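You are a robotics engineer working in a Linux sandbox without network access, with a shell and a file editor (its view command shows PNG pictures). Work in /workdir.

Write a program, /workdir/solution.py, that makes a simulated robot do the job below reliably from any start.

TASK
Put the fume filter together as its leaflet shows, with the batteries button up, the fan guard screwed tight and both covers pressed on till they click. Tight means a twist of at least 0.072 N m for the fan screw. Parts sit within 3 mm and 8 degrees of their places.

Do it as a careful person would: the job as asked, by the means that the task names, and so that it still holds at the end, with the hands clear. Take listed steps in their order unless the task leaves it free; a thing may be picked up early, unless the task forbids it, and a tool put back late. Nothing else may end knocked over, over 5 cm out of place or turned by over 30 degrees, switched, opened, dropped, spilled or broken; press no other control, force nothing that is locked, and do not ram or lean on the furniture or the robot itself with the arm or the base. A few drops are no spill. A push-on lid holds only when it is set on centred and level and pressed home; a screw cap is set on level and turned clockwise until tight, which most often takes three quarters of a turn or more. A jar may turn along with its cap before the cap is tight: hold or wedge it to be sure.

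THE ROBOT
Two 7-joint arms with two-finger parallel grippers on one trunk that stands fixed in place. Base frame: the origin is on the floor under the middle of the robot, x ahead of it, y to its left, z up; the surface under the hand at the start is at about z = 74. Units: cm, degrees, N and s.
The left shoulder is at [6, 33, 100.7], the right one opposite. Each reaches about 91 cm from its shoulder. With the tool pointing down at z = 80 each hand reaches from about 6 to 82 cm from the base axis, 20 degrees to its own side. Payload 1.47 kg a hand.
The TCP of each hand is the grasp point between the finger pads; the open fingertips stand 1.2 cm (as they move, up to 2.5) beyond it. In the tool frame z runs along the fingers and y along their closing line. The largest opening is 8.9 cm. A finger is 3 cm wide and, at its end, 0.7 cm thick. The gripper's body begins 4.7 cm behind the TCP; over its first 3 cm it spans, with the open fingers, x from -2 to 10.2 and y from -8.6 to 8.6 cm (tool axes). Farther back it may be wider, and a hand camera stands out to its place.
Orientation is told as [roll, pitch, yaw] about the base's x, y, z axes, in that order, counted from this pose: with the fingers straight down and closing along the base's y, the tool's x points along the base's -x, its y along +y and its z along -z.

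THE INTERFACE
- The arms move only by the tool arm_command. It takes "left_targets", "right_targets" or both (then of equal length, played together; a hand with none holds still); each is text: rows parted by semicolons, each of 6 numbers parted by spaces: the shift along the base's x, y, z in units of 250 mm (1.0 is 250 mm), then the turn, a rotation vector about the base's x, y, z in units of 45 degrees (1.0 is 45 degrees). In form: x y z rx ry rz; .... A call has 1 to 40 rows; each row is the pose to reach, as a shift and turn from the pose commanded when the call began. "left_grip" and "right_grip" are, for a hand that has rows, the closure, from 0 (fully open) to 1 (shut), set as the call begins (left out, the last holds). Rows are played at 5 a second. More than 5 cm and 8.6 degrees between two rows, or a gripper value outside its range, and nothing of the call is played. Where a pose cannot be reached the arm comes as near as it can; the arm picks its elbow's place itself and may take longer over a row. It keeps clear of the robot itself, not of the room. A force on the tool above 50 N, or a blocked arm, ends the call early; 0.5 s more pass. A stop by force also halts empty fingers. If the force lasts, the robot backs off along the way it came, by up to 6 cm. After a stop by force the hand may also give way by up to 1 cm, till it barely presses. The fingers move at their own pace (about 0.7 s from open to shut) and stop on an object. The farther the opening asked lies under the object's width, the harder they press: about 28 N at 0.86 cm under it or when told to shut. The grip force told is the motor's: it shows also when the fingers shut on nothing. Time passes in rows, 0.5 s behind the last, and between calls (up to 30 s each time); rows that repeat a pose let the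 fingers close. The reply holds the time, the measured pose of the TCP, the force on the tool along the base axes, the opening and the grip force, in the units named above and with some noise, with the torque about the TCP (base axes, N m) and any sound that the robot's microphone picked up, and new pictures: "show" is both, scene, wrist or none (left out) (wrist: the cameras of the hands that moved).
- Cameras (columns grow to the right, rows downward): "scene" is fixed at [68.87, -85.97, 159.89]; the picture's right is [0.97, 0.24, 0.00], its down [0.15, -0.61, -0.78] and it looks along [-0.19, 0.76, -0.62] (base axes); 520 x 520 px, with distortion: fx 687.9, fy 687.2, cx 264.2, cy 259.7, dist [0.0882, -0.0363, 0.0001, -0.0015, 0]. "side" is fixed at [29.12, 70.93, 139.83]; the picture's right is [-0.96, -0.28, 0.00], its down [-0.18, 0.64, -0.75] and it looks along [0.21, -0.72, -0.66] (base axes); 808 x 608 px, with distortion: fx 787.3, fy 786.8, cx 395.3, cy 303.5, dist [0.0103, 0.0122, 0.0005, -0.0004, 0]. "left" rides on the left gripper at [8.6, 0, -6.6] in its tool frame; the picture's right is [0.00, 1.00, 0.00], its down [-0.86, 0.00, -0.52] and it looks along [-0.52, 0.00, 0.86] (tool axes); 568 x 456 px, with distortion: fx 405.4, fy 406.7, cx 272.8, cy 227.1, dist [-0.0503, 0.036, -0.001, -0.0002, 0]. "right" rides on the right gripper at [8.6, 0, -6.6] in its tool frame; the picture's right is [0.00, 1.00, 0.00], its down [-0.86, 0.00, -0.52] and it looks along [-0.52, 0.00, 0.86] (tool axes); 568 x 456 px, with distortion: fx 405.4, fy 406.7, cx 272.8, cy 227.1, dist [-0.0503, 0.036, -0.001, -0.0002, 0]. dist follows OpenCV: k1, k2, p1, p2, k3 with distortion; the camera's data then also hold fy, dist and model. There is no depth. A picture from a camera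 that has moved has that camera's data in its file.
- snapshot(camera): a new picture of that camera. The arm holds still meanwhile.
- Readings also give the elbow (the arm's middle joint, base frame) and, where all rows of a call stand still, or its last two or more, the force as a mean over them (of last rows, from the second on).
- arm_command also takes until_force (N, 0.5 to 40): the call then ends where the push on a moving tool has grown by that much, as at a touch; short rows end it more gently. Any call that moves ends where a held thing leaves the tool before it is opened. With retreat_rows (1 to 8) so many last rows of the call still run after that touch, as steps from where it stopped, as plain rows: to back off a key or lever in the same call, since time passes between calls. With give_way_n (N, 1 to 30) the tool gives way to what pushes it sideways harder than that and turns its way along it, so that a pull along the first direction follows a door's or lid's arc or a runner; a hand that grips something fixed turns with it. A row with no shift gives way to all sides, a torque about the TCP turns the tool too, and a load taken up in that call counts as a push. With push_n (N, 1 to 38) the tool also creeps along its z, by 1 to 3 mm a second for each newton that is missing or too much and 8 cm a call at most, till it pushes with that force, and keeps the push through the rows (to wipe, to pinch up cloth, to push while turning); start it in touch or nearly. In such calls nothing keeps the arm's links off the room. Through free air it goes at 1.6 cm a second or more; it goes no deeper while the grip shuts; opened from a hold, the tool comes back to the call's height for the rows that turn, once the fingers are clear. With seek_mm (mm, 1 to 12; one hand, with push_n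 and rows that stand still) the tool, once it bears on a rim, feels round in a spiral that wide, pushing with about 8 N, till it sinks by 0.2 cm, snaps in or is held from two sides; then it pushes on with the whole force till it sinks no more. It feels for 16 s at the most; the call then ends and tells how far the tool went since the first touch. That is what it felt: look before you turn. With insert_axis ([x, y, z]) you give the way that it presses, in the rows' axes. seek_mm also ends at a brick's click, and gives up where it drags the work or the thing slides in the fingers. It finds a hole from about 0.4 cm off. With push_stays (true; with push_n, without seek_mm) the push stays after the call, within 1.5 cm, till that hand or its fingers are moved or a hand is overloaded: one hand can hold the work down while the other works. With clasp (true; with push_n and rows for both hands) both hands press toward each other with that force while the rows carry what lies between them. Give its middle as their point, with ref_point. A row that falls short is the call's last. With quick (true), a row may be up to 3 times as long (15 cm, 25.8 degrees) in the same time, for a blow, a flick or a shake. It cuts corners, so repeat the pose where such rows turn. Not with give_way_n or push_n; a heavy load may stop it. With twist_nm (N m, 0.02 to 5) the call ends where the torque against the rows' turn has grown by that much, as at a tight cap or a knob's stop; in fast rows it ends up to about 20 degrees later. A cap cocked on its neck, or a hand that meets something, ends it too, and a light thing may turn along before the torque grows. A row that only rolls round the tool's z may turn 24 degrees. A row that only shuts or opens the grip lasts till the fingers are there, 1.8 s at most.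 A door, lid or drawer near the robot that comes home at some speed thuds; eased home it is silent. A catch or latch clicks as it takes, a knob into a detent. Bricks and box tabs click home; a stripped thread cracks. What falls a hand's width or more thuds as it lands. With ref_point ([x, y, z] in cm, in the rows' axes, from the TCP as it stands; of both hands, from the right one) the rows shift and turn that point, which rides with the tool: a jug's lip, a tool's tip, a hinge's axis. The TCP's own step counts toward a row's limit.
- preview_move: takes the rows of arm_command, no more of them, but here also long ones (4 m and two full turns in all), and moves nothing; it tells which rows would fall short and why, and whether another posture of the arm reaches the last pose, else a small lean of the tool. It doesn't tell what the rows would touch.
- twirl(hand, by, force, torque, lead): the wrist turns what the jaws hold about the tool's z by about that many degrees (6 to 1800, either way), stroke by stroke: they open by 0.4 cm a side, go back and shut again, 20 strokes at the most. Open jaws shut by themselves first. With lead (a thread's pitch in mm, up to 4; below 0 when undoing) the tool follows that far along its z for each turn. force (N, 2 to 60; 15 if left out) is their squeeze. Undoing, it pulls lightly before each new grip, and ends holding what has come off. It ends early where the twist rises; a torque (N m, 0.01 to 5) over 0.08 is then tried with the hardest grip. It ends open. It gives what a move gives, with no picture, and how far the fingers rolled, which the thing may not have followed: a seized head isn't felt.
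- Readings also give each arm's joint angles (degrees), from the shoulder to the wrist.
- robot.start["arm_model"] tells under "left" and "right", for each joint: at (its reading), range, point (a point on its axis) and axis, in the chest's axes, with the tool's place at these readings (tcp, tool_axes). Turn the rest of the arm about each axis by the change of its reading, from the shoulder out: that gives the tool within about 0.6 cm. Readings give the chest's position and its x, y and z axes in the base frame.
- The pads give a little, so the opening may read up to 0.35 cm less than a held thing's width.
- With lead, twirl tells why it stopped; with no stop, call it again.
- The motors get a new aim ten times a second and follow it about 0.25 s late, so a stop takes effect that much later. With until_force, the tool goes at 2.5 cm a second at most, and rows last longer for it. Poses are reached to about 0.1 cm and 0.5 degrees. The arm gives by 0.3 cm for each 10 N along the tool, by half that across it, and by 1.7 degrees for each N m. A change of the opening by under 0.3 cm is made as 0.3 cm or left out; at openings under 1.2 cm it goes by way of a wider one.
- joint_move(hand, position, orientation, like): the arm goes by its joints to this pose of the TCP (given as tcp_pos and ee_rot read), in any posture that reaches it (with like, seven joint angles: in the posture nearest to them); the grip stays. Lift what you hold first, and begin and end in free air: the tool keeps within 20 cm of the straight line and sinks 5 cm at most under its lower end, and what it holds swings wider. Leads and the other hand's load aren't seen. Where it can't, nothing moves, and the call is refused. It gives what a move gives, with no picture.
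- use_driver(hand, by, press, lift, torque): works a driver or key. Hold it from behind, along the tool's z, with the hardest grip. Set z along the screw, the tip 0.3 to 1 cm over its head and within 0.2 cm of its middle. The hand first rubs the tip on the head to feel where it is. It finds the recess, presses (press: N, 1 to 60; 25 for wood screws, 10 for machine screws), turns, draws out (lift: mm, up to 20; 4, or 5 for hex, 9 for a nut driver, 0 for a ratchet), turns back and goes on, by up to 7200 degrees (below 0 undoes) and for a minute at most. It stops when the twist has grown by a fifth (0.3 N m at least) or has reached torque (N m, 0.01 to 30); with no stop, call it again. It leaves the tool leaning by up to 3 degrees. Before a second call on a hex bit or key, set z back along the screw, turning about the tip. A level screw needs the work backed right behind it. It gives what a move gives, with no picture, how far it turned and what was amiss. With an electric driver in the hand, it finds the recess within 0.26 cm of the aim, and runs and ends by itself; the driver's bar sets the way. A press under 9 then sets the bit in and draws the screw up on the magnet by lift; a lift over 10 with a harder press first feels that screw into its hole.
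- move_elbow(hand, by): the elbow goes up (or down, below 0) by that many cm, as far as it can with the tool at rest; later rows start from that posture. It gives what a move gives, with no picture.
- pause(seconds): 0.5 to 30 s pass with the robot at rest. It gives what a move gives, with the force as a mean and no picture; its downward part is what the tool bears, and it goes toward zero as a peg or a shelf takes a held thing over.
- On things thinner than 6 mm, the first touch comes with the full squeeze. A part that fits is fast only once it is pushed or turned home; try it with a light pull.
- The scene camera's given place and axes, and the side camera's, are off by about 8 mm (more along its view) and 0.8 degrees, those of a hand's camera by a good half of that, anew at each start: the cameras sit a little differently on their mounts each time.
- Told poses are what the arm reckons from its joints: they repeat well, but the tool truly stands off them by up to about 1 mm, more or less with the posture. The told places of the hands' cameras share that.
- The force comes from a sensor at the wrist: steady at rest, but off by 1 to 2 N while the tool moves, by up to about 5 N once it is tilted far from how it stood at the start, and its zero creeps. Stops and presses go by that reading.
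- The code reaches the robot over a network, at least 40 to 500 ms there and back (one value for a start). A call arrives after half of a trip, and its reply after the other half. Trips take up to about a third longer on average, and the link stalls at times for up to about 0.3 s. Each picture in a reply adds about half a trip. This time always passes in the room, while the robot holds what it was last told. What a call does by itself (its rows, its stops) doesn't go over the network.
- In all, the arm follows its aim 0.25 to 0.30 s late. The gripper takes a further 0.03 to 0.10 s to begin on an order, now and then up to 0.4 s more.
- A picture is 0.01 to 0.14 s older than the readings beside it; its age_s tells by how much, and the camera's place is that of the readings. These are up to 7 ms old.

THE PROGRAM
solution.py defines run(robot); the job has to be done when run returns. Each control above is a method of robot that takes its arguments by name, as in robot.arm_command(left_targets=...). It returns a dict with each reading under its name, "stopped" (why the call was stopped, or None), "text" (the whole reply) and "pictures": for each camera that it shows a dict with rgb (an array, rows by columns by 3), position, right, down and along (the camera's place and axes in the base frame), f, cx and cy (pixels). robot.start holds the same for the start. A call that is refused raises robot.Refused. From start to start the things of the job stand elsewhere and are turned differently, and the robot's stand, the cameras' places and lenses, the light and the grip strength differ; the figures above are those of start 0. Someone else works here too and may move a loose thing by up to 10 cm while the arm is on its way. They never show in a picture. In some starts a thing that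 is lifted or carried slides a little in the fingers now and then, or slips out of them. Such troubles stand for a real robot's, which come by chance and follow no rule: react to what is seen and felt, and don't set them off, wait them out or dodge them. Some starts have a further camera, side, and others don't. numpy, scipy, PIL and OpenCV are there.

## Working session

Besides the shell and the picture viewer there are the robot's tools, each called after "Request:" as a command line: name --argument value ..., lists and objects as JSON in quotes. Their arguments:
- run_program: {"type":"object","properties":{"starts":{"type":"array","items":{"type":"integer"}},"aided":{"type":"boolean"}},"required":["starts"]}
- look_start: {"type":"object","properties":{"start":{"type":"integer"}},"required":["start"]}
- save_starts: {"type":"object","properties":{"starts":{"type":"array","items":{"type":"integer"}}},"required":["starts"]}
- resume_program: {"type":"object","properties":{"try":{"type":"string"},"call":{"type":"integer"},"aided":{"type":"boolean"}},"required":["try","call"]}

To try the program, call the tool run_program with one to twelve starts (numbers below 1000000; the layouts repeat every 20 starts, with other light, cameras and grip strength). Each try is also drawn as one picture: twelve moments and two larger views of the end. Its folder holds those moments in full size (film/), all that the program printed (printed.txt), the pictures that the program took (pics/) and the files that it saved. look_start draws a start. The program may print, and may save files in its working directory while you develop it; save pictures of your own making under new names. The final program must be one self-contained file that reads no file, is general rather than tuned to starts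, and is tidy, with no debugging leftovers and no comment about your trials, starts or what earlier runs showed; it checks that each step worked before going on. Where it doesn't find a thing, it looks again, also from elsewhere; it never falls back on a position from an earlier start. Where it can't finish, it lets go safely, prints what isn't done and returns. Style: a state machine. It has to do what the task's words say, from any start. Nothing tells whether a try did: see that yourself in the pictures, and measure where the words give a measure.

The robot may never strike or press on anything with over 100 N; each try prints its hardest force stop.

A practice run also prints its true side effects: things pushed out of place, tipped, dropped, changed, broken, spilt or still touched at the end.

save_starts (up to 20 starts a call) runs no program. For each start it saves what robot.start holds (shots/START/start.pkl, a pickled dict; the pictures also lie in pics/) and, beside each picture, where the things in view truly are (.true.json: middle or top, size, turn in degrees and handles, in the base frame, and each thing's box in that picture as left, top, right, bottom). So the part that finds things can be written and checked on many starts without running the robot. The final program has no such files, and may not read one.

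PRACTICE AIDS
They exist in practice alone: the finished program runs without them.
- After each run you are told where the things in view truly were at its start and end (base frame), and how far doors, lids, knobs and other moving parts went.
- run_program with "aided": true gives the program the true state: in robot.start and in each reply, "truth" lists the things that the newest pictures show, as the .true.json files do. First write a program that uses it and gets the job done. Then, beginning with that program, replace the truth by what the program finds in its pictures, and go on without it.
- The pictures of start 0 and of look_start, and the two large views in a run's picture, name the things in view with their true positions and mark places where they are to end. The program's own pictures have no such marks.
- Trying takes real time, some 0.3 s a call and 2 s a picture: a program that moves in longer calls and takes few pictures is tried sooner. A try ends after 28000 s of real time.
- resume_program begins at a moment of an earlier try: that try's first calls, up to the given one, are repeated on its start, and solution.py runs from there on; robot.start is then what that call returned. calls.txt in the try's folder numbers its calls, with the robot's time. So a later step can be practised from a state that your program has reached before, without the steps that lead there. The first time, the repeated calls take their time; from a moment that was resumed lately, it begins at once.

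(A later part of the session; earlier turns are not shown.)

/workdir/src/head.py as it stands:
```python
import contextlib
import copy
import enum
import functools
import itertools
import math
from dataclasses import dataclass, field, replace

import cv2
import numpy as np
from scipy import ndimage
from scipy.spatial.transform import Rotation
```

```bash
cd /workdir && cat src/h_arm.py src/g_planning.py
```

```text
# --------------------------------------------------------------------------- moving

class Arm:
    """One arm: keeps track of the commanded pose and moves by absolute poses."""

    def __init__(self, robot, hand):
        self.robot, self.hand, self.mount = robot, hand, Mount()
        self.reading = robot.start
        self.commanded = self.told
        self.gripped = None  # the opening at which the fingers stopped on a part
        self.sounds = ""

    def read(self, name):
        return self.reading[f"{self.hand}_{name}"]

    @property
    def told(self):
        pose = shift(*self.read("tcp_pos"))
        pose[:3, :3] = Rotation.from_euler("xyz", self.read("ee_rot"), degrees=True).as_matrix()
        return pose @ DOWN

    @property
    def tool(self):
        return self.mount.base @ self.told @ self.mount.tool

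    @property
    def aim(self):
        return self.mount.base @ self.commanded @ self.mount.tool

    @property
    def width(self):
        return self.read("grip_width")

    def as_told(self, pose):
        return inverse(self.mount.base) @ pose @ inverse(self.mount.tool)

    def call(self, control, **arguments):
        self.reading = getattr(self.robot, control)(**arguments)
        self.sounds += str(self.reading.get("heard") or "")
        if self.gripped and self.width < self.gripped - 0.3:
            self.gripped, self.commanded = None, self.told
            raise Trouble("the part has left the fingers")
        return self.reading["stopped"]

    def play(self, poses, opening=None, **options):
        """Plays poses as rows. Returns why the call was stopped, or None."""
        poses = [self.as_told(pose) for pose in poses]
        rows = [np.r_[(pose[:3, 3] - self.commanded[:3, 3]) / 25,
                      rotation_vector(pose @ inverse(self.commanded)) / 45] for pose in poses]
        options[f"{self.hand}_targets"] = ";".join(" ".join(f"{v:.6f}" for v in row) for row in rows)
        if opening is not None:
            options[f"{self.hand}_grip"] = float(np.clip(1 - opening / OPEN, 0, 1))
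        stopped = self.call("arm_command", **options)
        strayed = stopped or distance(self.told, poses[-1]) > 1.5 or "push_n" in options
        self.commanded = self.told if strayed else poses[-1]
        return stopped

    def glide(self, target, step=3.0, rest=0, **options):
        """Goes straight to a pose, step cm a row, and stays there for rest rows."""
        count = math.ceil(max(distance(target, self.aim) / step, swivel(target, self.aim) / 7, 1e-6))
        return self.play(straight(self.aim, target, min(count, 40 - rest)) + [target] * rest, **options)

    def follow(self, legs):
        """Plays the legs of a route, coming to rest at each corner."""
        poses = [pose for leg in legs for pose in leg + leg[-1:]]
        for first in range(0, len(poses), 40):
            stopped = self.play(poses[first:first + 40])
            if stopped:
                return stopped
        return None

    def steer(self, target, steps=3, **options):
        """Goes to a pose in a few calls, each making up for what the one before fell short."""
        for pose in straight(self.tool, target, steps):
            stopped = self.glide(pose @ inverse(self.tool) @ self.aim, 0.5, **options)
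            if stopped:
                return stopped
        return None

    def feel(self, target, force, step=0.5):
        """Goes to a pose, or as far as a touch; a second go tells a touch from a jolt."""
        return self.glide(target, step, until_force=force) and self.glide(target, step, until_force=force)

    def press(self, pushes):
        """Presses along the tool, ever harder, till something is heard to snap. Returns whether it was."""
        for push in pushes:
            if "snap" not in self.sounds:
                self.play([self.aim] * 8, push_n=push)
        return "snap" in self.sounds

    def set_opening(self, opening):
        self.gripped = None
        self.play([self.aim], opening)

    def swing(self, target):
        """Goes by the joints to a pose in free air, in the posture that was planned."""
        told = self.as_told(target)
        angles = Rotation.from_matrix((told @ inverse(DOWN))[:3, :3]).as_euler("xyz", degrees=True)
        like = posture(self.hand, target)[0]
        if like[1] < 15:  # the elbow goes outward, clear of the shoulder's dead point
            like[:3] += (-100, 40 - like[1], 100)
        stopped = self.call("joint_move", hand=self.hand, position=told[:3, 3].tolist(),
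                            orientation=angles.tolist(), like=like.tolist())
        self.commanded = self.told if stopped else told
        return stopped

    def look(self):
        return View(self.robot.snapshot(camera=self.hand)["pictures"][self.hand], self.width, self.mount)


GLANCES = ((0, 0), (90, 0), (90, 50), (180, 10), (45, 15), (135, 15), (90, 31), (0, 15), (45, -10))


def parked(hand):
    return placed_at(facing(hand, 60), (28, SIDE[hand] * 50, 105))


class Rig:
    """The two arms at the bench: one works while the other waits aside."""

    def __init__(self, robot, world):
        self.world = world
        self.arms = {hand: Arm(robot, hand) for hand in HANDS}
        self.arm = self.arms["right"]
        self.part = self.hold = None  # the part in the fingers, and its pose in the tool
        self.hold_seen = False        # whether the last look bore that pose out

    @property
    def load(self):
        return self.part.kind.boxes.at(self.hold) if self.part else Boxes()

    @property
    def held(self):
        return self.arm.tool @ self.hold

    def use(self, hand):
        if hand != self.arm.hand:
            self.travel(parked(self.arm.hand))
            self.arm = self.arms[hand]

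    def rise(self):
        """Goes straight up until the fingers and their load are over the parts."""
        lowest = (finger_boxes(round(self.arm.width, 1)) + self.load).at(self.arm.tool).corners()[..., 2].min()
        way = self.world.level(BOARD_TOP + TRAVEL_HEIGHT) - lowest
        if way > 0.1:
            self.arm.glide(raised(self.arm.aim, way), 2.0)

    def travel(self, goal):
        """Goes to a pose over the things; if need be, by way of the hand's parking place."""
        arm, space = self.arm, Space(self.world, self.arm.hand, self.part)
        for detour in (False, True):
            if detour:
                self.rise()
                arm.follow(space.route(arm.aim, parked(arm.hand), arm.width, self.load) or [])
                arm.swing(parked(arm.hand))
            legs = space.route(arm.aim, goal, arm.width, self.load)
            if legs is not None and arm.follow(legs):
                raise Trouble("the arm was stopped on its way")
            if distance(arm.tool, goal) < 0.8 and swivel(arm.tool, goal) < 3:
                return
        raise Trouble("the arm finds no way")

    def outlook(self, hand, yaw, pitch, point, away):
        """A free pose from which the hand's camera sees a point from about so far; or None."""
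        space = Space(self.world, hand)
        for more in range(0, 10, 2):
            pose = aimed_at(facing(hand, yaw, pitch), point, away + more)
            lowest = (finger_boxes(OPEN) + hand_boxes(OPEN)).at(pose).corners()[..., 2].min()
            if lowest > self.world.level(BOARD_TOP + TRAVEL_HEIGHT) and space.room(pose, OPEN) > 0.6:
                return pose
        return None

    def views_from(self, hand, poses):
        self.use(hand)
        views = []
        for pose in poses:
            self.travel(pose)
            views.append(self.arm.look())
        return views

    def views_of(self, point, away=19):
        """Up to four views of a point from different sides, by the hand that is best placed for it."""
        poses = {hand: [self.outlook(hand, yaw, pitch, point, away) for yaw, pitch in GLANCES] for hand in HANDS}
        hand = max(HANDS, key=lambda hand: 2 * sum(pose is not None for pose in poses[hand][:4])
                   + 1.5 * (hand == self.arm.hand) + SIDE[hand] * point[1] / 20)
        return self.views_from(hand, [pose for pose in poses[hand] if pose is not None][:4])

    def grasp(self, transfer):
        """Shuts the fingers on a part and checks that they hold it as planned."""
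        arm, kind, width = self.arm, transfer.part.kind, transfer.grip.width
        hold = squared(kind, inverse(arm.tool) @ transfer.pose)
        arm.set_opening(0.0 if kind in (SCREW, DRIVER) else width - 0.9)
        least = width - 0.4 if kind is not SCREW else 0.8 if transfer.grip.fits else 0.35
        if not least < arm.width < width + (0.4 if kind is not SCREW or transfer.grip.fits else 1.5):
            arm.set_opening(transfer.opening)
            raise Trouble("the fingers missed the part")
        arm.gripped, self.part, self.hold = arm.width, transfer.part, hold

    def check_hold(self, views):
        """Measures how the part sits in the fingers, where it may have slid. The views show it
        before different grounds. A screw's lean cannot be told from them, so that is left as it is."""
        view, kind = views[-1], self.part.kind
        views, guess = [other.as_from(view) for other in views], view.tool @ self.hold
        pivot = placed_at(view.tool, guess[:3, 3])
        if kind is SCREW:
            fit = fit_pose(views, kind.edges, guess, (0.01, 0.01, 0.15, 0.1, 0.1, 0.1), NEAR[1:], pivot=guess)
            firm = slid = fit  #DEV
        else:
            firm = fit_pose(views, kind.edges, guess, (0.1, 0.03, 0.03, 0.2, 0.3, 0.2), NEAR[1:], pivot=pivot)
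            slid = max((fit_pose(views, kind.edges, raised(pivot @ turn(Y, spin) @ inverse(pivot) @ guess, -sag),
                                 (0.3, 0.03, 0.3, 0.2, 5, 0.2), NEAR, pivot=pivot)
                        for sag in (0, 0.3, 0.7) for spin in (0, -8, 8)), key=lambda fit: fit.share)
            fit = slid if slid.share > firm.share + 0.15 else firm
        note("hold", kind.name, six(inverse(pivot) @ fit.pose @ inverse(guess) @ pivot), round(firm.share, 2), round(slid.share, 2), fit.count); show(view, kind.edges, fit.pose, "hold")  #DEV
        self.hold_seen = fit.share > 0.3
        if self.hold_seen:
            self.hold = inverse(view.tool) @ fit.pose

    def come_down(self, tool):
        """Brings the held part down to a pose of the tool and checks its hold. Returns the last view."""
        self.travel(raised(tool, 2.5))
        views = [self.arm.look()]
        self.arm.glide(tool, 1.0, until_force=5)
        views.append(self.arm.look())
        self.check_hold(views)
        return views[-1]

    def carrying(self, pose, over=0.0):
        """The tool's pose that has the held part so far over a pose."""
        return raised(pose, over) @ inverse(self.hold)

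    def lower(self, pose, force):
        """Lowers the held part toward a pose till it bears on something. Returns how far over it that is."""
        self.arm.feel(raised(self.arm.aim, pose[2, 3] - self.held[2, 3] - 0.3), force)
        note("lowered", six(shift(*-pose[:3, 3]) @ self.held @ inverse(pose) @ shift(*pose[:3, 3])))  #DEV
        return self.held[2, 3] - pose[2, 3]

    def release(self):
        self.part.pose = self.held
        self.arm.set_opening(np.clip(self.arm.width + 0.8, 1.8, OPEN))
        self.part = self.hold = None
        self.arm.glide(raised(self.arm.aim, 5), 2.0)


# --------------------------------------------------------------------------- planning

TRAVEL_HEIGHT = 6.7  # over the board: clear of any part that stands on it


class Space:
    """The room that one hand has among the things."""

    def __init__(self, world, hand, without=None):
        self.world, self.hand = world, hand
        self.things = world.things(without)
        if not any(part.kind is DRIVER for part in world.parts):
            self.things += DRIVER.boxes.at(world.housing @ STAND)
        self.solids = self.things + (BENCH_BOXES + UNSEEN_BOXES).at(world.housing) + ARM_BASES

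    def room(self, tool, width, load=Boxes(), enough=1.0):
        """The gap that hand, load and arm keep beyond their margins; -inf out of reach."""
        reached = posture(self.hand, tool)
        if reached is None:
            return -math.inf
        width = round(width, 1)
        room = (finger_boxes(width) + load).at(tool).gap(self.things, enough)
        if room > 0:
            room = min(room, hand_boxes(width).at(tool).gap(self.solids, enough + 0.4) - 0.4)
        if room > 0:
            room = min(room, arm_boxes(reached[1], tool).gap(self.things, enough + 1) - 1)
        return room

    def room_along(self, poses, width, load=Boxes()):
        room = 1.0
        for pose in poses:
            room = min(room, self.room(pose, width, load))
            if room <= 0:
                break
        return room

    def between(self, start, end, step=2.5):
        """Poses on the straight way from start to end, turning as the joints would;
        None where the arm cannot follow them."""
        ends = [posture(self.hand, pose) for pose in (start, end)]
        if None in ends:
            return None
        first, last = ends[0][0], ends[1][0]
        count = math.ceil(max(distance(start, end) / step, 1e-6))
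        while True:
            poses = [placed_at(forward(self.hand, first + share * (last - first))[0],
                               start[:3, 3] + share * (end[:3, 3] - start[:3, 3]))
                     for share in np.arange(1, count) / count] + [end]
            if swivel(start, end) < 3 and np.abs(last - first).max() < 150:
                poses = straight(start, end, count)
            swing = max(swivel(a, b) for a, b in zip([start] + poses, poses))
            if swing < 8:
                break
            count = math.ceil(count * swing / 7.5)
        postures = [ends[0]] + [posture(self.hand, pose) for pose in poses]
        if any(reached is None for reached in postures):
            return None
        return poses if np.abs(np.diff([angles for angles, _ in postures], axis=0)).max() < 30 else None

    def route(self, start, end, width, load=Boxes()):
        """Legs of poses that lead from start to end over the things, or None."""
        if posture(self.hand, end) is None:
            return None
        wanted = 0.7 * max(0.01, min(self.room(pose, width, load) for pose in (start, end)))
        shoulder = np.array([6.0, 33 * SIDE[self.hand], 0.0])
        low = [(finger_boxes(round(width, 1)) + load).at(pose).corners()[..., 2].min()
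               for pose in (start, end)]
        for rise, back in sorted(itertools.product((0, 3, 6, 10, 15), (0, 4, 9, 16)), key=sum):
            level = self.world.level(BOARD_TOP + TRAVEL_HEIGHT + rise)
            stops = [raised(pose, max(0.0, level - under)) for pose, under in zip((start, end), low)]
            stops = [shift(*back * unit((shoulder - pose[:3, 3]) * (1, 0.5, 0))) @ pose for pose in stops]
            legs = [self.between(a, b, 4.0) for a, b in zip([start] + stops, stops + [end])
                    if not np.allclose(a, b, atol=1e-3)]
            if None not in legs and all(self.room_along(leg, width, load) >= wanted for leg in legs):
                return legs
        return None


def straight(start, end, count):
    """So many poses on the shortest way from start to end, the last at end."""
    spin, way = rotation_vector(end @ inverse(start)), end[:3, 3] - start[:3, 3]
    return [placed_at(nudge(np.r_[0, 0, 0, spin * share]) @ start, start[:3, 3] + way * share)
            for share in np.arange(1, count + 1) / count]


def squared(kind, hold):
    """How a part at this pose in the tool ends up once the pads have centred and aligned it."""
    own = np.abs(hold[1, :3]).argmax()
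    across = kind.is_round and abs(hold[1, 2]) < 0.75
    old = hold[:3, 2 if kind.is_round else own]
    new = old * (1, 0, 1) if across else Y * np.sign(old[1])
    point = place(hold, HEAD * Z * (kind is SCREW and across))
    return shift(*point * (1, 0, 1)) @ turn(np.cross(old, new) + 1e-12, angle_between(old, new)) @ shift(*-point) @ hold


@dataclass
class Transfer:
    """How one hand takes a part and puts it somewhere."""
    hand: str
    part: Part
    grip: Grip
    pose: np.ndarray  # the part's pose, or a turn of it that looks the same
    take: np.ndarray  # the tool's pose when the fingers shut
    opening: float
    cost: float
    goal: np.ndarray = None  # where the part is to be let go, in the housing's frame

    @property
    def hold(self):
        return squared(self.part.kind, inverse(self.take) @ self.pose)


class Planner:
    """Finds grips and places for one part."""

    def __init__(self, world, part, tools):
        self.world, self.part, self.kind, self.tools = world, part, part.kind, tools
        self.spaces = {hand: Space(world, hand, part) for hand in HANDS}

    def deepest(self, pose, grip, floor=None):
        """How deep the fingers may go on the part at a pose before they meet the floor under it."""
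        tool, width = pose @ grip.tool(0), round(grip.width, 1)
        if tool[2, 2] > -0.3:
            return -math.inf
        tips = (finger_boxes(width) + finger_boxes(min(OPEN, width + 1))).at(tool).corners()[::2].reshape(-1, 3)
        gap = (tips[:, 2] - (floor or self.world.floor(tips, self.part))).min()
        return min(grip.most, (gap - (0.0 if self.kind is SCREW else 0.17)) / -tool[2, 2])

    def hover(self, take, opening):
        """The tool's pose from which the part is looked at first."""
        hover = take @ shift(z=-6.5)
        lowest = finger_boxes(round(opening, 1)).at(hover).corners()[..., 2].min()
        return raised(hover, max(0.0, self.world.level(BOARD_TOP + TRAVEL_HEIGHT) - lowest))

    def room_to_take(self, hand, take, width, opening):
        space = self.spaces[hand]
        return min(space.room_along([take] + straight(take, self.hover(take, opening), 3), opening),
                   space.room_along([take, raised(take, 3.0)], width))

    def effort(self, hand, pose):
        """A cost for poses far from where the hand is, near the end of its reach, or tried in vain."""
        angles = posture(hand, pose)[0]
        tight = np.clip(1 - np.minimum(angles - JOINT_RANGE[:, 0], JOINT_RANGE[:, 1] - angles) / 15, 0, 1)
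        now = self.tools[hand]
        vain = sum(distance(pose, mishap) < 1.5 and swivel(pose, mishap) < 20 for mishap in self.world.mishaps)
        return 0.6 * tight.sum() + min(distance(pose, now), 10) / 60 + min(swivel(pose, now), 90) / 300 + vain

    def taking(self, hand, pose, grip, most):
        """The best way to take the part at a pose with a grip, at most so deep; None if there is none."""
        ways = []
        if self.kind.is_round and abs(pose[2, 2]) < 0.99:
            pose = frame(pose[:3, 2], np.cross(Z, pose[:3, 2]), pose[:3, 3])
        for variant in (pose @ spin for spin in self.kind.turns):
            roll = abs(variant[2] @ grip.pose[:, 1])
            if roll > (0.3 if self.kind.is_round else 0.45):
                continue
            depth = min(most, self.deepest(variant, grip))
            if depth < grip.least:
                continue
            take = variant @ grip.tool(depth)
            for spare in (1.8, 0.9):
                opening = min(OPEN, grip.width + spare)
                room = self.room_to_take(hand, take, grip.width, opening)
                if room > 0.2:
                    cost = grip.cost + 2.8 - room - spare + most - depth + 3 * roll + self.effort(hand, take)
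                    ways.append(Transfer(hand, self.part, grip, variant, take, opening, cost))
                if room > 0.2 or room == -math.inf:
                    break
        return cheapest(ways)

    def putting(self, transfer, goals):
        """The transfer with the best of the goals, or None where the hand has no room at any."""
        space, hold, width, ways = self.spaces[transfer.hand], transfer.hold, transfer.grip.width, []
        for goal in goals:
            put = goal @ inverse(hold)
            room = min(space.room(put, width),
                       space.room_along([put, raised(put, 2.5), raised(put, 5)], min(OPEN, width + 0.7)))
            if room > 0.08:
                ways.append(replace(transfer, goal=inverse(self.world.housing) @ goal,
                                    cost=transfer.cost + 1 - room + self.effort(transfer.hand, put) / 2))
        return cheapest(ways)

    def transfers(self, pose, goals, grips, floor):
        """Transfers from a pose to one of the goals, over a floor: the best for each grip and hand."""
        for grip in sorted(grips, key=lambda grip: grip.cost):
            most = self.deepest(goals[0], grip, self.world.level(floor))
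            for hand in HANDS if most >= grip.least else ():
                transfer = self.taking(hand, pose, grip, most)
                transfer = transfer and self.putting(transfer, goals)
                if transfer:
                    yield transfer

    def fitting(self, seat, pose=None):
        """The best transfer straight to a seat, which is given in the housing's frame; or None."""
        goals = [self.world.housing @ seat @ spin for spin in self.kind.turns if spin[2, 2] > 0]
        return cheapest(self.transfers(self.part.pose if pose is None else pose, goals,
                                       [grip for grip in self.kind.grips if grip.fits], COLLAR + 0.05))

    def driving_attitude(self, hand, head, hold):
        """The tool's attitude for driving a screw: upright if the arm reaches that, else leaning a little."""
        inward = np.cross(head - (6, 33 * SIDE[hand], 0), Z)
        for lean in range(7):
            attitude = turn(inward, lean) @ facing(hand, 90)
            pose = placed_at(attitude, head - attitude[:3, :3] @ place(hold, DRIVER_TIP * Z))
            if self.spaces[hand].room_along([pose, raised(pose, 3.0)], DRIVER.size[1]) > 0:
                return attitude
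        return None

    def driving(self, screws):
        """The best way to take the driver from behind, by a hand that reaches these screws; or None."""
        ways = []
        for hand, grip in itertools.product(HANDS, (grip for grip in DRIVER.grips if grip.tilt < 1)):
            transfer = self.part.pose[2, 2] > 0.98 and self.taking(hand, self.part.pose, grip, grip.most)
            attitudes = [self.driving_attitude(hand, place(screw, -SCREW_TIP * Z), transfer.hold)
                         for screw in screws] if transfer else [None]
            if all(attitude is not None for attitude in attitudes):
                lean = max(angle_between(attitude[:3, 2], -Z) for attitude in attitudes)
                back = frame(Z, (inverse(self.world.housing) @ transfer.pose)[:3, 1], STAND[:3, 3])
                ways.append(replace(transfer, cost=transfer.cost + lean, goal=back))
        return cheapest(ways)

    def spots(self, rest):
        """Free places on the board for the part in a rest, the roomiest near the housing first."""
        things, found, spots = self.spaces["right"].things, [], []
        probe = Boxes.rod(0.5, 0.2, 3.0)
        reach = np.linalg.norm(place(rest, self.kind.hull)[:, :2], axis=1).max()
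        for x, y in itertools.product(range(-27, 28, 3), range(-18, 8, 3)):
            spot = self.world.housing @ shift(x, y, BOARD_TOP)
            room = probe.at(spot).gap(things, 9.0) - reach
            if room > 0.6:
                found.append((math.hypot(x, y + 12) / 6 - min(room, 4.5), spot))
        for _, spot in sorted(found, key=lambda entry: entry[0]):
            if all(distance(spot, other) > 5 for other in spots):
                spots.append(spot)
        return spots[:8]

    def prospect(self, seat, pose, handy):
        """What the next transfer would cost from a pose: to the seat from a handy rest, else upright."""
        if handy:
            transfer = self.fitting(seat, pose)
        else:
            transfer = cheapest(self.taking(hand, pose, grip, grip.most) for hand in HANDS
                                for grip in self.kind.grips if abs(grip.tilt - 45) < 1)
        return transfer.cost if transfer else math.inf

    def placings(self, seat):
        """Groups of poses in which the part would be good to be had: one group for each spot and rest."""
        for rest in (rest for rest in self.kind.rests if rest[2, 2] > -0.5):
            for spot in self.spots(rest):
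                poses = [spot @ turn(Z, yaw) @ self.kind.resting(rest) for yaw in range(0, 360, 30)]
                period = 12 if rest[2, 2] < 0.99 else 1 if self.kind.is_round else 6
                costs = [self.prospect(seat, pose, rest is self.kind.rests[0]) for pose in poses[:period]]
                good = [pose for pose, cost in zip(poses, itertools.cycle(costs)) if cost < min(costs) + 0.5]
                if good:
                    yield good

    def staging(self, seat):
        """A transfer to a free place from which the part is better to be had, or None."""
        grips = [grip for grip in self.kind.grips
                 if any(self.taking(hand, self.part.pose, grip, grip.most) for hand in HANDS)]
        for goals in self.placings(seat) if grips else ():
            transfer = cheapest(itertools.islice(self.transfers(self.part.pose, goals, grips, BOARD_TOP), 6))
            if transfer:
                return transfer
        return None


def cheapest(transfers):
    return min(filter(None, transfers), key=lambda transfer: transfer.cost, default=None)
```

```bash
cd /workdir && cat src/f_search.py
```

```text
# --------------------------------------------------------------------------- finding the parts

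class Trouble(Exception):
    """A step did not work out."""


class World:
    """What is known of the bench."""

    def __init__(self):
        self.housing = self.leaflet = None
        self.parts = []
        self.mishaps = []  # the tool's poses at which taking a part has failed

    def level(self, height):
        return self.housing[2, 3] + height

    def loose(self, kind):
        return [part for part in self.parts if part.kind is kind and not part.fitted]

    def follow(self, views, without, screens, rounds=NEAR):
        """The board may slide: moves the housing, and the parts with it, to where the views show it."""
        screens = sum((part.boxes.grown(0.1) for part in self.parts if part is not without), screens)
        loose = 0.15 if rounds is NEAR else 1.0
        fit = fit_pose(views, HOUSING_EDGES, self.housing, (loose, loose, 1e-3, 1e-3, 1e-3, 1.7 * loose),
                       rounds, screens)
        note("housing", six(inverse(self.housing) @ fit.pose), round(fit.share, 2), fit.count); show(views[-1], HOUSING_EDGES, fit.pose, "housing")  #DEV
        if fit.share > 0.5 and fit.count > 50:
            for part in self.parts:
                part.pose = fit.pose @ inverse(self.housing) @ part.pose
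            self.housing = fit.pose

    def stands_plainly(self, part):
        """Whether a part stands upright on the board, with its middle well within the edge."""
        pose = inverse(self.housing) @ part.pose
        return (pose[2, 2] > 0.999 and abs(pose[2, 3] - part.kind.size[2] / 2 - BOARD_TOP) < 0.2
                and (pose[:2, 3] - 1 > BOARD[::2]).all() and (pose[:2, 3] + 1 < BOARD[1::2]).all())

    def fixtures(self, without=None):
        """The blocks, the housing and the parts that are in their seats."""
        return sum((part.boxes for part in self.parts if part.fitted and part is not without),
                   (HOUSING_BOXES + BLOCK_BOXES).at(self.housing))

    def things(self, without=None):
        """All that stands on the bench."""
        boxes = self.fixtures(without) + LEAFLET_BOXES.at(self.leaflet)
        return sum((part.boxes for part in self.parts if not part.fitted and part is not without), boxes)

    def screens(self, without=None):
        """What may hide a part's edges."""
        return (self.things(without) + BOARD_BOXES.at(self.housing)).grown(-0.08)

    def floor(self, points, without=None):
        """The height of what lies under each point, loose parts aside."""
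        x, y, _ = np.moveaxis(place(inverse(self.housing), points), -1, 0)
        corners = (self.fixtures(without).at(inverse(self.housing)) + BOARD_BOXES).corners()
        height = np.full(x.shape, TABLE_TOP)
        for low, high in zip(corners.min(1), corners.max(1)):
            over = (x > low[0]) & (x < high[0]) & (y > low[1]) & (y < high[1])
            height[over] = np.maximum(height[over], high[2])
        return self.level(height)

    def within(self, points):
        """Which points lie on or round the board, and before the leaflet."""
        x, y, _ = np.moveaxis(place(inverse(self.housing), points), -1, 0)
        along, _, before = np.moveaxis(place(inverse(self.leaflet), points), -1, 0)
        return ((x > BOARD[0] - 12) & (x < BOARD[1] + 14) & (y > BOARD[2] - 5) & (y < BOARD[3] + 12)
                & ((before > 0.1) | (np.abs(along) > LEAFLET_WIDTH / 2 + 1)))


class Shades:
    """For each pixel of a view, from 0 to 1, how well it fits the look of each kind of part."""

    def __init__(self, view, world):
        self.free = view.free > 0
        self.greener, self.bluer = np.moveaxis(view.tint - view.mount.white.astype(np.float32), 2, 0).copy()
        self.light = np.log(view.soft.max(2) + 10)
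        plain = np.log(view.rgb.mean(2) + 10)
        self.detail = np.abs(cv2.GaussianBlur(plain, (0, 0), 0.6) - cv2.GaussianBlur(plain, (0, 0), 1.6))
        self.scale = view.focal[0] / (view.eye[2] - world.level(BOARD_TOP))  # pixels to a cm
        self.housing = view.outline(HOUSING_BOXES.at(world.housing)) > 0
        self.wood = view.covered(BOARD_BOXES.at(world.housing)) & ~self.housing
        self.table = ~(self.wood | self.housing | view.covered(LEAFLET_BOXES.at(world.leaflet)))

    def usual(self, image, surface):
        chosen = surface & self.free
        return np.percentile(image[chosen], 60) if chosen.any() else 0.0

    def thin(self, image, across):
        """By how much streaks and spots up to so many cm across stand over their ground."""
        disc = cv2.getStructuringElement(cv2.MORPH_ELLIPSE, (2 * round(across * self.scale / 2) + 1,) * 2)
        return cv2.morphologyEx(image, cv2.MORPH_TOPHAT, disc)

    def green(self):
        return ramp(self.greener - 0.6 * self.bluer, 0.13, 0.24) * ramp(self.greener, 0.06, 0.18)

    def blue(self):
        return ramp(self.bluer, 0.28, 0.45) * ramp(self.bluer - self.greener, 0.1, 0.25)

    def yellow(self):
        return ramp(self.bluer - 1.3 * self.greener, -0.38, -0.58)

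    def orange(self):
        return ramp(self.greener - 0.25 * self.bluer, -0.14, -0.22)

    def grey(self):
        """Neither coloured nor wood."""
        wood = min(self.usual(self.bluer, self.wood), -0.3)
        return (ramp(self.bluer, wood + 0.05, wood + 0.2) * (1 - self.blue)
                * ramp(self.greener - self.bluer, 0.3, 0.2) * (1 - self.green))

    def dark(self):
        darker = self.wood.astype(np.float32)
        for surface in (self.housing, self.table):
            darker[surface] = ramp(self.light[surface] - self.usual(self.light, surface), -0.1, -0.45)
        return self.grey * darker

    def grille(self):
        slots = cv2.GaussianBlur(self.thin(-self.light, 0.6), (0, 0), 0.4 * self.scale)
        return ramp(slots, 0.03, 0.15) * cv2.GaussianBlur(self.grey, (0, 0), 0.4 * self.scale)

    def shiny(self):
        detail = cv2.GaussianBlur(self.detail, (0, 0), 1.1)
        busy = ramp(detail - 1.3 * np.median(detail), 0.003, 0.025)
        corners = cv2.cornerMinEigenVal(self.light, 2 * round(0.8 * self.scale) + 1)
        compact = ramp(np.sqrt(np.maximum(corners, 0)) * self.scale, 0.08, 0.25)  # no part of a long line
        gleam = np.where(self.wood, self.thin(self.bluer, 1.5), 0.5 * self.thin(self.light, 1.3))
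        return compact * (0.4 * busy + 0.6 * ramp(gleam, 0.03, 0.25) * np.minimum(1, 0.3 + 2 * busy))


def off_rest(kind, pose):
    """How many degrees a pose leans from the nearest in which the part rests on a level surface."""
    return angle_between(nearest_up(kind, pose), pose[2, :3])


def nearest_up(kind, pose):
    """The part's own axis that would point up if it settled from this pose."""
    if kind.is_round:
        ups = [np.r_[unit(pose[2, :2] + 1e-9) * np.linalg.norm(rest[2, :2]), rest[2, 2]] for rest in kind.rests]
    else:
        ups = [(rest @ spin)[2, :3] for rest in kind.rests for spin in kind.turns]
    return max(ups, key=lambda up: up @ pose[2, :3])


def is_level(kind, pose):
    return off_rest(kind, pose) < 3


class Search:
    """Looks for one kind of part in some views: first by its colours, then by its edges."""

    def __init__(self, world, kind, views, without=None):
        self.world, self.kind, self.views, self.without = world, kind, views, without
        self.screens = world.screens(without)
        self.votes = {view: self.votes_of(view, kind.colours) for view in views}

    def votes_of(self, view, colours):
        """For each pixel, from -1 to 1, whether it shows such a part; 0 where it cannot tell."""
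        view.shades = view.shades or Shades(view, self.world)
        likeness = np.max([getattr(view.shades, colour) for colour in colours], 0)
        known = sum((part.boxes for part in self.world.parts if part is not self.without),
                    BLOCK_BOXES.at(self.world.housing))
        clear = view.free * (1 - view.outline(known.grown(0.1)))
        return cv2.GaussianBlur(((2 * likeness - 1) * clear).astype(np.float32), (0, 0), 0.8)

    def seeds(self, most, thorough):
        """The patches that look most like the part: a point of each, and from where it was seen."""
        found, span = [], sorted(self.kind.size)[1]
        for view in self.views:
            votes = self.votes[view] if thorough else (
                self.votes_of(view, self.kind.colours[:1]) * (view.shades.wood + 0.6 * view.shades.table))
            votes = np.maximum(votes, 0)[::2, ::2]
            blur = max(0.25 * span, 0.35) * view.shades.scale / 2
            weight = cv2.GaussianBlur(votes, (0, 0), blur) - 0.8 * cv2.GaussianBlur(votes, (0, 0), 3 * blur)
            peaks = (weight == ndimage.maximum_filter(weight, int(2 * blur) + 3)) & (weight > 0.02)
            pixels = [2 * pixel for pixel in np.argwhere(peaks)[:, ::-1] if view.inside(2 * pixel, 12)]
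            for column, row in pixels:
                point = view.on_level((column, row), self.world.level(BOARD_TOP + min(self.kind.size) / 2))[0]
                found.append((weight[row // 2, column // 2], point, view.eye))
        seeds = []
        for _, point, eye in sorted(found, key=lambda entry: -entry[0]):
            if self.world.within(point) and all(np.linalg.norm(point - other) > 0.4 * span + 1 for other, _ in seeds):
                seeds.append((point, eye))
        return seeds[:most]

    def best_views(self, point, most=4):
        """The nearest views that show a point."""
        shown = [view for view in self.views if view.inside(view.project(point), 15)
                 and not (view.fingers() + self.screens).hide(view.eye, point[None])[0]]
        return sorted(shown, key=lambda view: np.linalg.norm(view.eye - point))[:most]

    def attitudes(self, leaning):
        """Rotations to try: the part's rests, or else the leans between them, at all yaws."""
        kind = self.kind
        if leaning:
            leans = (22, 45, 68) + (112, 135) * (kind in (SCREW, DRIVER))
            rests = [turn(axis, lean) for axis in (Y, X)[:2 - kind.is_round] for lean in leans]
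        else:
            rests = kind.rests[:2 if kind.is_round else 3]
        upright = [kind.is_round and abs(rest[2, 2]) > 0.99 for rest in rests]
        whole = leaning or kind in (SCREW, DRIVER)
        return [turn(Z, yaw) @ rest for rest, same in zip(rests, upright)
                for yaw in range(0, 1 if same else 360 if whole else 180, 15 if leaning else 10)]

    def levels(self, point, eye):
        """The heights of the surfaces on which a part that is seen along this ray may rest."""
        heights = self.world.level(np.arange(TABLE_TOP, 4, 0.5))
        ray = eye + np.outer((heights - eye[2]) / (point[2] - eye[2]), point - eye)
        points = ray[:, None] + 1.2 * compass(4)
        floors = self.world.floor(points, self.without)
        over = points[..., 2] - floors
        return np.unique(np.round(floors[(over > 0) & (over < max(self.kind.size) / 2 + 0.5)], 2))[:3]

    def evidence(self, pose, view, shifts):
        """How well a view's edges and colours bear out a pose, for each of some shifts of it."""
        middle = pose[:3, 3]
        edges, skin = self.kind.edges.at(pose), self.kind.skin @ pose[:3, :3].T
        areas = skin[:, 1] @ unit(view.eye - middle)
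        some, patches = (np.flatnonzero(shown) for shown in (edges.facing(view.eye), areas > 0))
        some, patches = some[::1 + len(some) // 70], patches[::1 + len(patches) // 50]
        points, count = np.r_[edges.points[some], middle + skin[patches, 0]], len(some)
        pixels = view.project(points)
        ways = view.project(points[:count] + 0.01 * edges.ways[some]) - pixels[:count]
        layers = np.round(np.arctan2(ways[:, 0], -ways[:, 1]) * 8 / np.pi).astype(int) % 8
        shown = view.inside(pixels) & ~self.screens.hide(view.eye, points + 0.03 * (view.eye - points))
        moves = view.project(middle + shifts) - view.project(middle)
        columns, rows = (np.clip((pixels[:, None, k] + moves[:, k] + 0.5).astype(int), 0, view.size[k] - 1)
                         for k in (0, 1))
        shown = shown[:, None] * view.free[rows, columns]
        edged = view.slopes[layers[:, None], rows[:count], columns[:count]].astype(float) * shown[:count]
        coloured = self.votes[view][rows[count:], columns[count:]] * shown[count:]
        return edged.mean(0) + self.kind.trust * areas[patches] @ coloured / (areas[patches].sum() + 1e-6)

    def guesses(self, point, eye, views, leaning, most=5):
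        """The poses near a seed that the views bear out best."""
        steps = np.linspace(-1, 1, 17) * (0.4 + max(self.kind.size) / 4.5)
        shifts = np.array([(x, y, 0) for x in steps for y in steps])
        found = []
        for level, attitude in itertools.product(self.levels(point, eye), self.attitudes(leaning)):
            height = level - place(attitude, self.kind.hull)[:, 2].min()
            pose = placed_at(attitude, eye + (point - eye) * (height - eye[2]) / (point[2] - eye[2]))
            merits = sum(self.evidence(pose, view, shifts) for view in views)
            found.append((merits.max(), shift(*shifts[merits.argmax()]) @ pose))
        found.sort(key=lambda entry: -entry[0])
        return [pose for merit, pose in found[:most] if merit > 0.6 * found[0][0]]

    def polished(self, pose, views, leaning):
        """A guess moved in ever smaller steps to where the evidence is greatest, and its merit."""
        slants = range(-leaning, leaning + 1)
        ways = np.array(list(itertools.product(range(-3, 4), range(-3, 4), slants)))
        for size in (1.0, 0.6, 0.35, 0.2):
            tries, shifts = [], 0.1 * size * ways
            for yaw, lean in itertools.product((0, -1, 1), slants):
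                spin = turn(Z, 5 * size * yaw) @ turn(np.cross(Z, pose[:3, 2]) + 1e-9, 9 * size * lean)
                turned = placed_at(spin @ pose, pose[:3, 3])
                merits = sum(self.evidence(turned, view, shifts) for view in views) / len(views)
                tries.append((merits.max(), shift(*shifts[merits.argmax()]) @ turned))
            merit, pose = max(tries, key=lambda entry: entry[0])
        ends = np.outer((-2.7, 2.7), unit(pose[:3, 2] * (1, 1, 0) + 1e-9))
        beyond = sum(self.evidence(pose, view, ends) for view in views) / len(views)
        return pose, 2 * (merit - max(0.0, beyond.max()))  # a rib or a line of print runs on past its ends

    def levelled(self, pose):
        """The nearest pose in which the part rests on a level surface."""
        way = pose[:3, :3] @ nearest_up(self.kind, pose)
        level = placed_at(turn(np.cross(way, Z) + 1e-9, angle_between(way, Z)) @ pose, pose[:3, 3])
        floors = self.world.floor(pose[:3, 3] + 0.3 * compass(4), self.without)
        drops = floors - place(level, self.kind.edges.points)[:, 2].min()
        return raised(level, drops[np.abs(drops).argmin()])

    def fitted(self, guess, views, spreads, pivot=None):
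        """A guess moved onto the edges in the views, and its merit from 0 to 1."""
        fit = fit_pose(views, self.kind.edges, guess, spreads, NEAR, self.screens, pivot)
        skin, votes, areas = self.kind.skin @ fit.pose[:3, :3].T, 0.0, 1e-6
        for view in views:
            pixels = view.project(fit.pose[:3, 3] + skin[:, 0])
            shown = np.maximum(skin[:, 1] @ unit(view.eye - fit.pose[:3, 3]), 0) * view.inside(pixels)
            votes, areas = votes + shown @ view.sample(pixels[None], self.votes[view])[0], areas + shown.sum()
        return fit.pose, fit.share * (0.75 + 0.25 * votes / areas)

    def track(self, pose, views):
        """A known pose brought up to date, and its merit. Its height and lean are kept."""
        if self.kind is SCREW:
            return self.polished(pose, views, False)
        lean = 0.03 if is_level(self.kind, pose) and self.kind is not DRIVER else 2.0
        yaw = 0.01 if self.kind.is_round and abs(pose[2, 2]) > 0.99 else 6.0
        return self.fitted(pose, views, (0.4, 0.4, 0.01 + lean / 20, lean, lean, yaw))

    def refined(self, guess, views):
        """The best pose near a guess, and its merit; lying level unless the views speak against it."""
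        if self.kind is SCREW:
            found = [self.polished(guess, views, not is_level(SCREW, guess))]
        else:
            found = [self.fitted(guess, views, (0.4, 0.4, 0.15, 5, 5, 8))]
        if off_rest(self.kind, found[0][0]) < 20:
            found = found[is_level(self.kind, found[0][0]):] + [self.track(self.levelled(found[0][0]), views)]
        return max(found, key=self.rank)

    def rank(self, entry):
        """A merit, less what makes the pose unlikely."""
        pose, merit = entry
        if self.kind.boxes.at(pose).grown(-0.2).gap(self.screens) < 0:
            return merit - 1
        merit -= 0.1 * sum(distance(pose, mishap) < 5 for mishap in self.world.mishaps)
        return (merit - 0.07 * (not is_level(self.kind, pose))
                - 0.05 * (abs(nearest_up(self.kind, pose)[2] ** 2 - self.kind.rests[0][2, 2] ** 2) > 0.5))

    def righted(self, pose, views):
        """The pose or its turn upside down, whichever the telling edges bear out better."""
        def telling(candidate):
            fit = Fit(candidate, [find_marks(view, self.kind.tell, candidate, 3, self.screens + view.fingers())
                                  for view in views])
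            return sum(marks.support(candidate, 1.5) for marks in fit.marks) - 0.4 * fit.count + candidate[2, 2]
        flips = [] if self.kind in (SCREW, DRIVER) else [pose @ UPSIDE_DOWN]
        return max([pose] + flips, key=telling)

    def around(self, point, eye, thorough=True):
        """The best pose near a seed and its rank, or None."""
        views, found = self.best_views(point), []
        for leaning in (False, True) if views else ():
            best = max(map(self.rank, found), default=0.0)
            clear = len(self.levels(point, eye)) == 1
            if not leaning or (best < 0.72 and (thorough or not clear)):
                found += [self.refined(guess, views) for guess in self.guesses(point, eye, views[:3], leaning)]
        best = max(found, key=self.rank, default=None)
        return best and (best[0], self.rank(best) - 0.2 * (len(views) == 1))

    def best(self, thorough, shunned=()):
        """The likeliest pose of such a part and its rank, or None."""
        found = []
        for point, eye in self.seeds(12 if thorough else 6, thorough):
            entry = self.around(point, eye, thorough)
            if entry and all(distance(entry[0], pose) > 1.5 for pose in shunned):
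                found.append(entry)
                if entry[1] > 0.6 and is_level(self.kind, entry[0]):
                    break
        return likeliest(found)

    def near(self, point):
        """The likeliest pose of such a part at or round a point and its rank, or None."""
        found = self.around(point, self.views[0].eye)
        return found if found and found[1] > 0.6 else likeliest((found, self.best(True)))

    def in_stand(self):
        """The likeliest pose of the driver in its stand, where it may lean a little, and its merit."""
        tip = self.world.housing @ STAND @ shift(z=DRIVER_TIP)
        views = self.best_views(place(tip, -2 * DRIVER_TIP * Z))
        leans = [UPRIGHT] + [turn(axis, 3) for axis in compass(4)]
        return likeliest(self.fitted(tip @ lean @ turn(Z, yaw) @ shift(z=-DRIVER_TIP), views,
                                     (0.05, 0.05, 0.03, 2, 2, 10), tip)
                         for lean in leans for yaw in range(-20, 160, 30))


def likeliest(entries):
    return max(filter(None, entries), key=lambda entry: entry[1], default=None)


def looks_empty(view, hole):
    """Whether a screw hole in the guard shows as a dark spot."""
    inside, around = (view.sample(view.project(hole + points)[None], view.soft)[0].mean(1)
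                      for points in (np.r_[0.08 * compass(12), 0.2 * compass(12)], 0.55 * compass(24)))
    note("hole", round(np.percentile(inside, 85) / np.percentile(around, 60), 2))  #DEV
    return np.percentile(inside, 85) < 0.78 * np.percentile(around, 60)
```

```bash
cd /workdir && cat tmp/t_plan2.py tmp/dev.py tmp/lg.sh tmp/build.py
```

```text
from lib import *
import time
from multiprocessing import Pool
SEATS=[(BATTERY,shift(WELL_X,-WELL_Y,-.6)),(BATTERY,shift(WELL_X,WELL_Y,-.6)),(FILTER,shift(-4.4,0,-.6)),(CARTRIDGE,shift(-2.5,0,-.6)),(CARTRIDGE,shift(-.3,0,-.6)),(FAN,shift(5.5,0,.7)),(GUARD,shift(5.5,0,1.28)),(SCREW,shift(5.5,-2.7,2.3)),(SCREW,shift(5.5,2.7,2.3)),(BLUE_COVER,shift(-2.1,0,1.2)),(GREEN_COVER,shift(-7.4,0,1.2))]
def one(st):
    w,S,C=surveyed(st); w.leaflet=spot_leaflet(S,w.housing); w.parts.append(Part(DRIVER,w.housing@STAND,True))
    f=f'/workdir/tmp/world_{st}.pkl'
    if os.path.exists(f): w.parts+=[Part([k for k in KINDS if k.name==n][0],P) for n,P in pickle.load(open(f,'rb'))]
    else:
        for k in KINDS[1:]:
            for n in range(k.count):
                e=Search(w,k,S).best(False)
                if e and e[1]>.25:
                    P=e[0] if e[0][2,2]>-.3 or k is SCREW else e[0]@UPSIDE_DOWN
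                    w.parts.append(Part(k,P))
        pickle.dump([(p.kind.name,p.pose) for p in w.parts[1:]],open(f,'wb'))
    tools={h:placed_at(facing(h,60),(28,SIDE[h]*50,105)) for h in HANDS}; out=[]; t0=time.time()
    for kind,seat in SEATS:
        parts=[p for p in w.parts if p.kind is kind and not p.fitted]
        if not parts: continue
        p=parts[0]; s=kind.name[:3]+':'; t1=time.time()
        for k in range(4):
            pl=Planner(w,p,tools); t=pl.fitting(seat); done=t is not None
            t=t or pl.staging(seat)
            if not t: s+='FAIL'; break
            sp=pl.spaces[t.hand]; put=w.housing@t.goal@inverse(t.hold)
            r1=sp.route(tools[t.hand],pl.hover(t.take,t.opening),t.opening); r2=sp.route(raised(t.take,3),raised(put,5),t.grip.width,kind.boxes.at(t.hold))
            s+=t.hand[0].upper() if done else t.hand[0]+f'({angle_between(t.take[:3,2],-Z):.0f})'
            s+=('' if r1 else '!1')+('' if r2 else '!2')
            p.pose=put@t.hold; tools[t.hand]=raised(put,5)
            if done: break
        if time.time()-t1>4: s+=f'[{time.time()-t1:.0f}s]'
        p.fitted=True; p.pose=w.housing@seat
        if kind is SCREW: p.pose=raised(p.pose,-1)
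        out.append(s)
    return f"{st} {' '.join(out)} {time.time()-t0:.0f}"
with Pool(2,maxtasksperchild=1) as p:
    for l in p.imap(one,list(map(int,sys.argv[1:])) or SURVEYED): print(l,flush=True)


import pickle, os, time, io
np.set_printoptions(precision=2, suppress=True, linewidth=200)
LOG = None
T0 = time.time()
CALLS = [0]
def note(*words):
    global LOG
    if LOG is None: LOG = open('log.txt', 'a')
    print(*words, file=LOG, flush=True)
def six(pose):
    return np.r_[pose[:3, 3], rotation_vector(pose)].round(2)
class Spy:
    def __init__(self, robot): self.robot, self.start, self.Refused = robot, robot.start, robot.Refused
    def __getattr__(self, control):
        def call(**arguments):
            try: r = getattr(self.robot, control)(**arguments)
            except self.Refused as e:
                CALLS[0] += 1; note(f'  #{CALLS[0]} REFUSED {control}', str(e)[:200]); raise
            CALLS[0] += 1
            if control == 'snapshot':
                note(f'  #{CALLS[0]} look {arguments["camera"]}'); return r
            hand = arguments.get('hand') or ('left' if 'left_targets' in arguments else 'right')
            opts = {k.replace(hand + '_', ''): (round(float(v), 3) if isinstance(v, float) else v) for k, v in arguments.items() if not k.endswith('targets') and k not in ('position', 'orientation', 'like', 'hand')}
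            rows = arguments.get(hand + '_targets', '').count(';') + 1
            extra = {k: v for k, v in r.items() if not k.startswith(('left_', 'right_', 'chest', 'stopped', 'right ', 'left ')) and k not in ('time', 'text', 'pictures', 'truth') and v}
            g = lambda n: r[hand + '_' + n]
            note(f"  #{CALLS[0]} t={r['time']:.1f} {hand[0]} {control[:9]} n={rows} {opts} p={g('tcp_pos')} r={g('ee_rot')} f={g('force')} w={g('grip_width')} j={np.round(g('joint angles')).astype(int).tolist()}", (r['stopped'] or '').split(';')[0][10:], extra or '')
            return r
        return call
_look = Arm.look
def look(self):
    view = _look(self); view.name = CALLS[0]; return view
Arm.look = look
SHOWN = []
def show(view, edges, pose, label):
    m = find_marks(view, edges, pose, 2, view.fingers())
    with open('shown.pkl', 'ab') as f:
        pickle.dump((view.name, label, view.project(place(pose, m.points)).astype(np.float32), view.project(pose[:3, 3]), view.width, pose), f)
class Saver(pickle.Pickler):
    def persistent_id(self, o):
        if isinstance(o, Spy): return 'robot'
        if isinstance(o, Kind): return 'K' + o.name
        if isinstance(o, State): return 'S' + o.name
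        if isinstance(o, type) and o.__name__ in globals() and o.__module__ == Job.__module__: return 'C' + o.__name__
class Loader(pickle.Unpickler):
    robot = None
    def persistent_load(self, p):
        if p == 'robot': return self.robot
        return {'K': lambda n: [k for k in KINDS if k.name == n][0], 'S': lambda n: State[n], 'C': lambda n: globals()[n]}[p[0]](p[1:])
def checkpoint(job):
    note(f'== {job.state.name} @{CALLS[0]} {job.step.kind.name if job.step else ""} setbacks={job.setbacks} cpu={time.process_time():.0f} wall={time.time()-T0:.0f}')
    for arm in job.rig.arms.values(): arm.reading = {k: v for k, v in arm.reading.items() if k not in ('pictures', 'truth')}
    with open('states.pkl', 'ab') as f:
        b = io.BytesIO(); Saver(b).dump(job); pickle.dump((CALLS[0], job.state.name, b.getvalue()), f)
def load_job(folder, call, robot=None, name=None):
    with open(f'/workdir/runs/{folder}/states.pkl', 'rb') as f:
        while True:
            n, state, blob = pickle.load(f)
            if n == call and name in (None, state): break
    loader = Loader(io.BytesIO(blob)); loader.robot = robot
    return loader.load()
RESUME = None
def run(robot):
    robot = Spy(robot)
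    if RESUME:
        job = load_job(*RESUME[:2], robot); CALLS[0] = RESUME[1]
        job.rig.arm.reading = robot.start
    else:
        job = Job(robot)
    try: job.run()
    except Exception:
        import traceback; note(traceback.format_exc()); raise
    note('END', f'cpu={time.process_time():.0f}')
#!/bin/bash
# lg.sh run from to [all]
cut -c1-330 /workdir/runs/$1/log.txt | awk -v a=$2 -v b=$3 '{ if (match($0,/^  #[0-9]+/)) n=substr($0,4,RLENGTH-3)+0; if (n>=a && n<=b) print }' | grep -v "^  #.*look" | sed 's/ arm_comma//; s/the force on the tool changed by as much as was asked/TOUCH/; s/ j=\[[^]]*\]//; s/until_force/uf/; s/ ([a-z]* hand)://; s/np.float64//g; s/array//g; s/  */ /g; s/\[ /[/g' | { [ "$4" ] && cat || grep -v "t=.* n=[0-9]* {} .*[0-9] *$"; }
"""build.py final | dev [run call] [extra.py]"""
import glob,sys
src=''.join(open(f).read() for f in ['/workdir/src/head.py']+sorted(glob.glob('/workdir/src/[a-z]_*.py')))
args=sys.argv[2:]
if sys.argv[1]=='final':
    src=''.join(l for l in src.splitlines(True) if '#DEV' not in l)
else:
    src+=open('/workdir/tmp/dev.py').read()
    for f in [a for a in args if a.endswith('.py')]: src+=open(f).read()
    args=[a for a in args if not a.endswith('.py')]
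    if args: src+=f'RESUME = ({args[0]!r}, {args[1]})\n'
open('/workdir/solution.py','w').write(src.rstrip()+'\n')
compile(src,'solution.py','exec'); print(len(src.splitlines()),'lines')
```

```bash
cd /workdir/tmp && cp -r ../src ../bak/src_28_2230 && OMP_NUM_THREADS=1 timeout 560 python3 t_plan2.py
```

```text
0 bat:L bat:R yel:L car:L car:L fan:R fan:R scr:R scr:l(0)L[4s] blu:L gre:L 7
1 bat:R bat:L yel:L car:L car:L fan:R fan:r(9)L scr:l(0)R scr:r(51)R[4s] blu:R gre:L 13
2 bat:L bat:L yel:L car:R car:R fan:R fan:R scr:r(0)R[4s] scr:l(0)L[4s] blu:R gre:L 11
3 bat:R bat:R yel:L car:L car:L fan:L fan:R scr:l(0)L[4s] scr:R blu:R gre:L 8
4 bat:L bat:L yel:L car:L car:L fan:L fan:R scr:R scr:l(51)L blu:L gre:L 7
5 bat:L bat:r(55)L yel:L car:L car:L fan:R fan:R scr:r(0)R scr:l(46)R blu:R gre:L 12
6 bat:R bat:R yel:L car:R car:L fan:L fan:R scr:l(0)L scr:L blu:R gre:L 7
7 bat:R bat:L yel:R car:L car:R fan:R fan:R scr:r(0)L[5s] scr:R blu:R gre:L 8
8 bat:L bat:L yel:R car:L car:R fan:R fan:r(37)L[7s] scr:r(0)R scr:R blu:L gre:R 14
9 bat:L bat:R yel:L car:R car:R fan:L fan:R scr:r(0)R scr:L blu:R gre:L 6
12 bat:R bat:R yel:L car:R car:R fan:R fan:R scr:l(0)L scr:R blu:L gre:L 7
13 bat:L bat:R yel:L car:R car:L fan:L fan:R scr:L scr:R blu:R gre:R 4
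14 bat:r(0)L[5s] bat:l(13)l(45)L[11s] yel:L car:L car:R fan:R fan:R scr:R scr:L blu:L gre:l(7)L 19
15 bat:L bat:L yel:L car:R car:R fan:R fan:R scr:l(0)L scr:l(24)L blu:L gre:L 9
16 bat:R bat:l(4)R yel:L car:L car:R fan:R fan:R scr:l(0)L[4s] scr:l(0)L[4s] blu:L gre:r(48)R 15
17 bat:L bat:R yel:L car:l(0)R car:R fan:R fan:r(7)L scr:l(0)L[5s] scr:R blu:R gre:L 13
18 bat:L bat:R yel:L car:R car:l(55)R fan:R fan:R scr:L scr:l(0)R[4s] blu:R gre:R 8
19 bat:L bat:L yel:L car:L car:L fan:L fan:r(11)R scr:r(5)R[4s] scr:L blu:R gre:l(14)R 10
```

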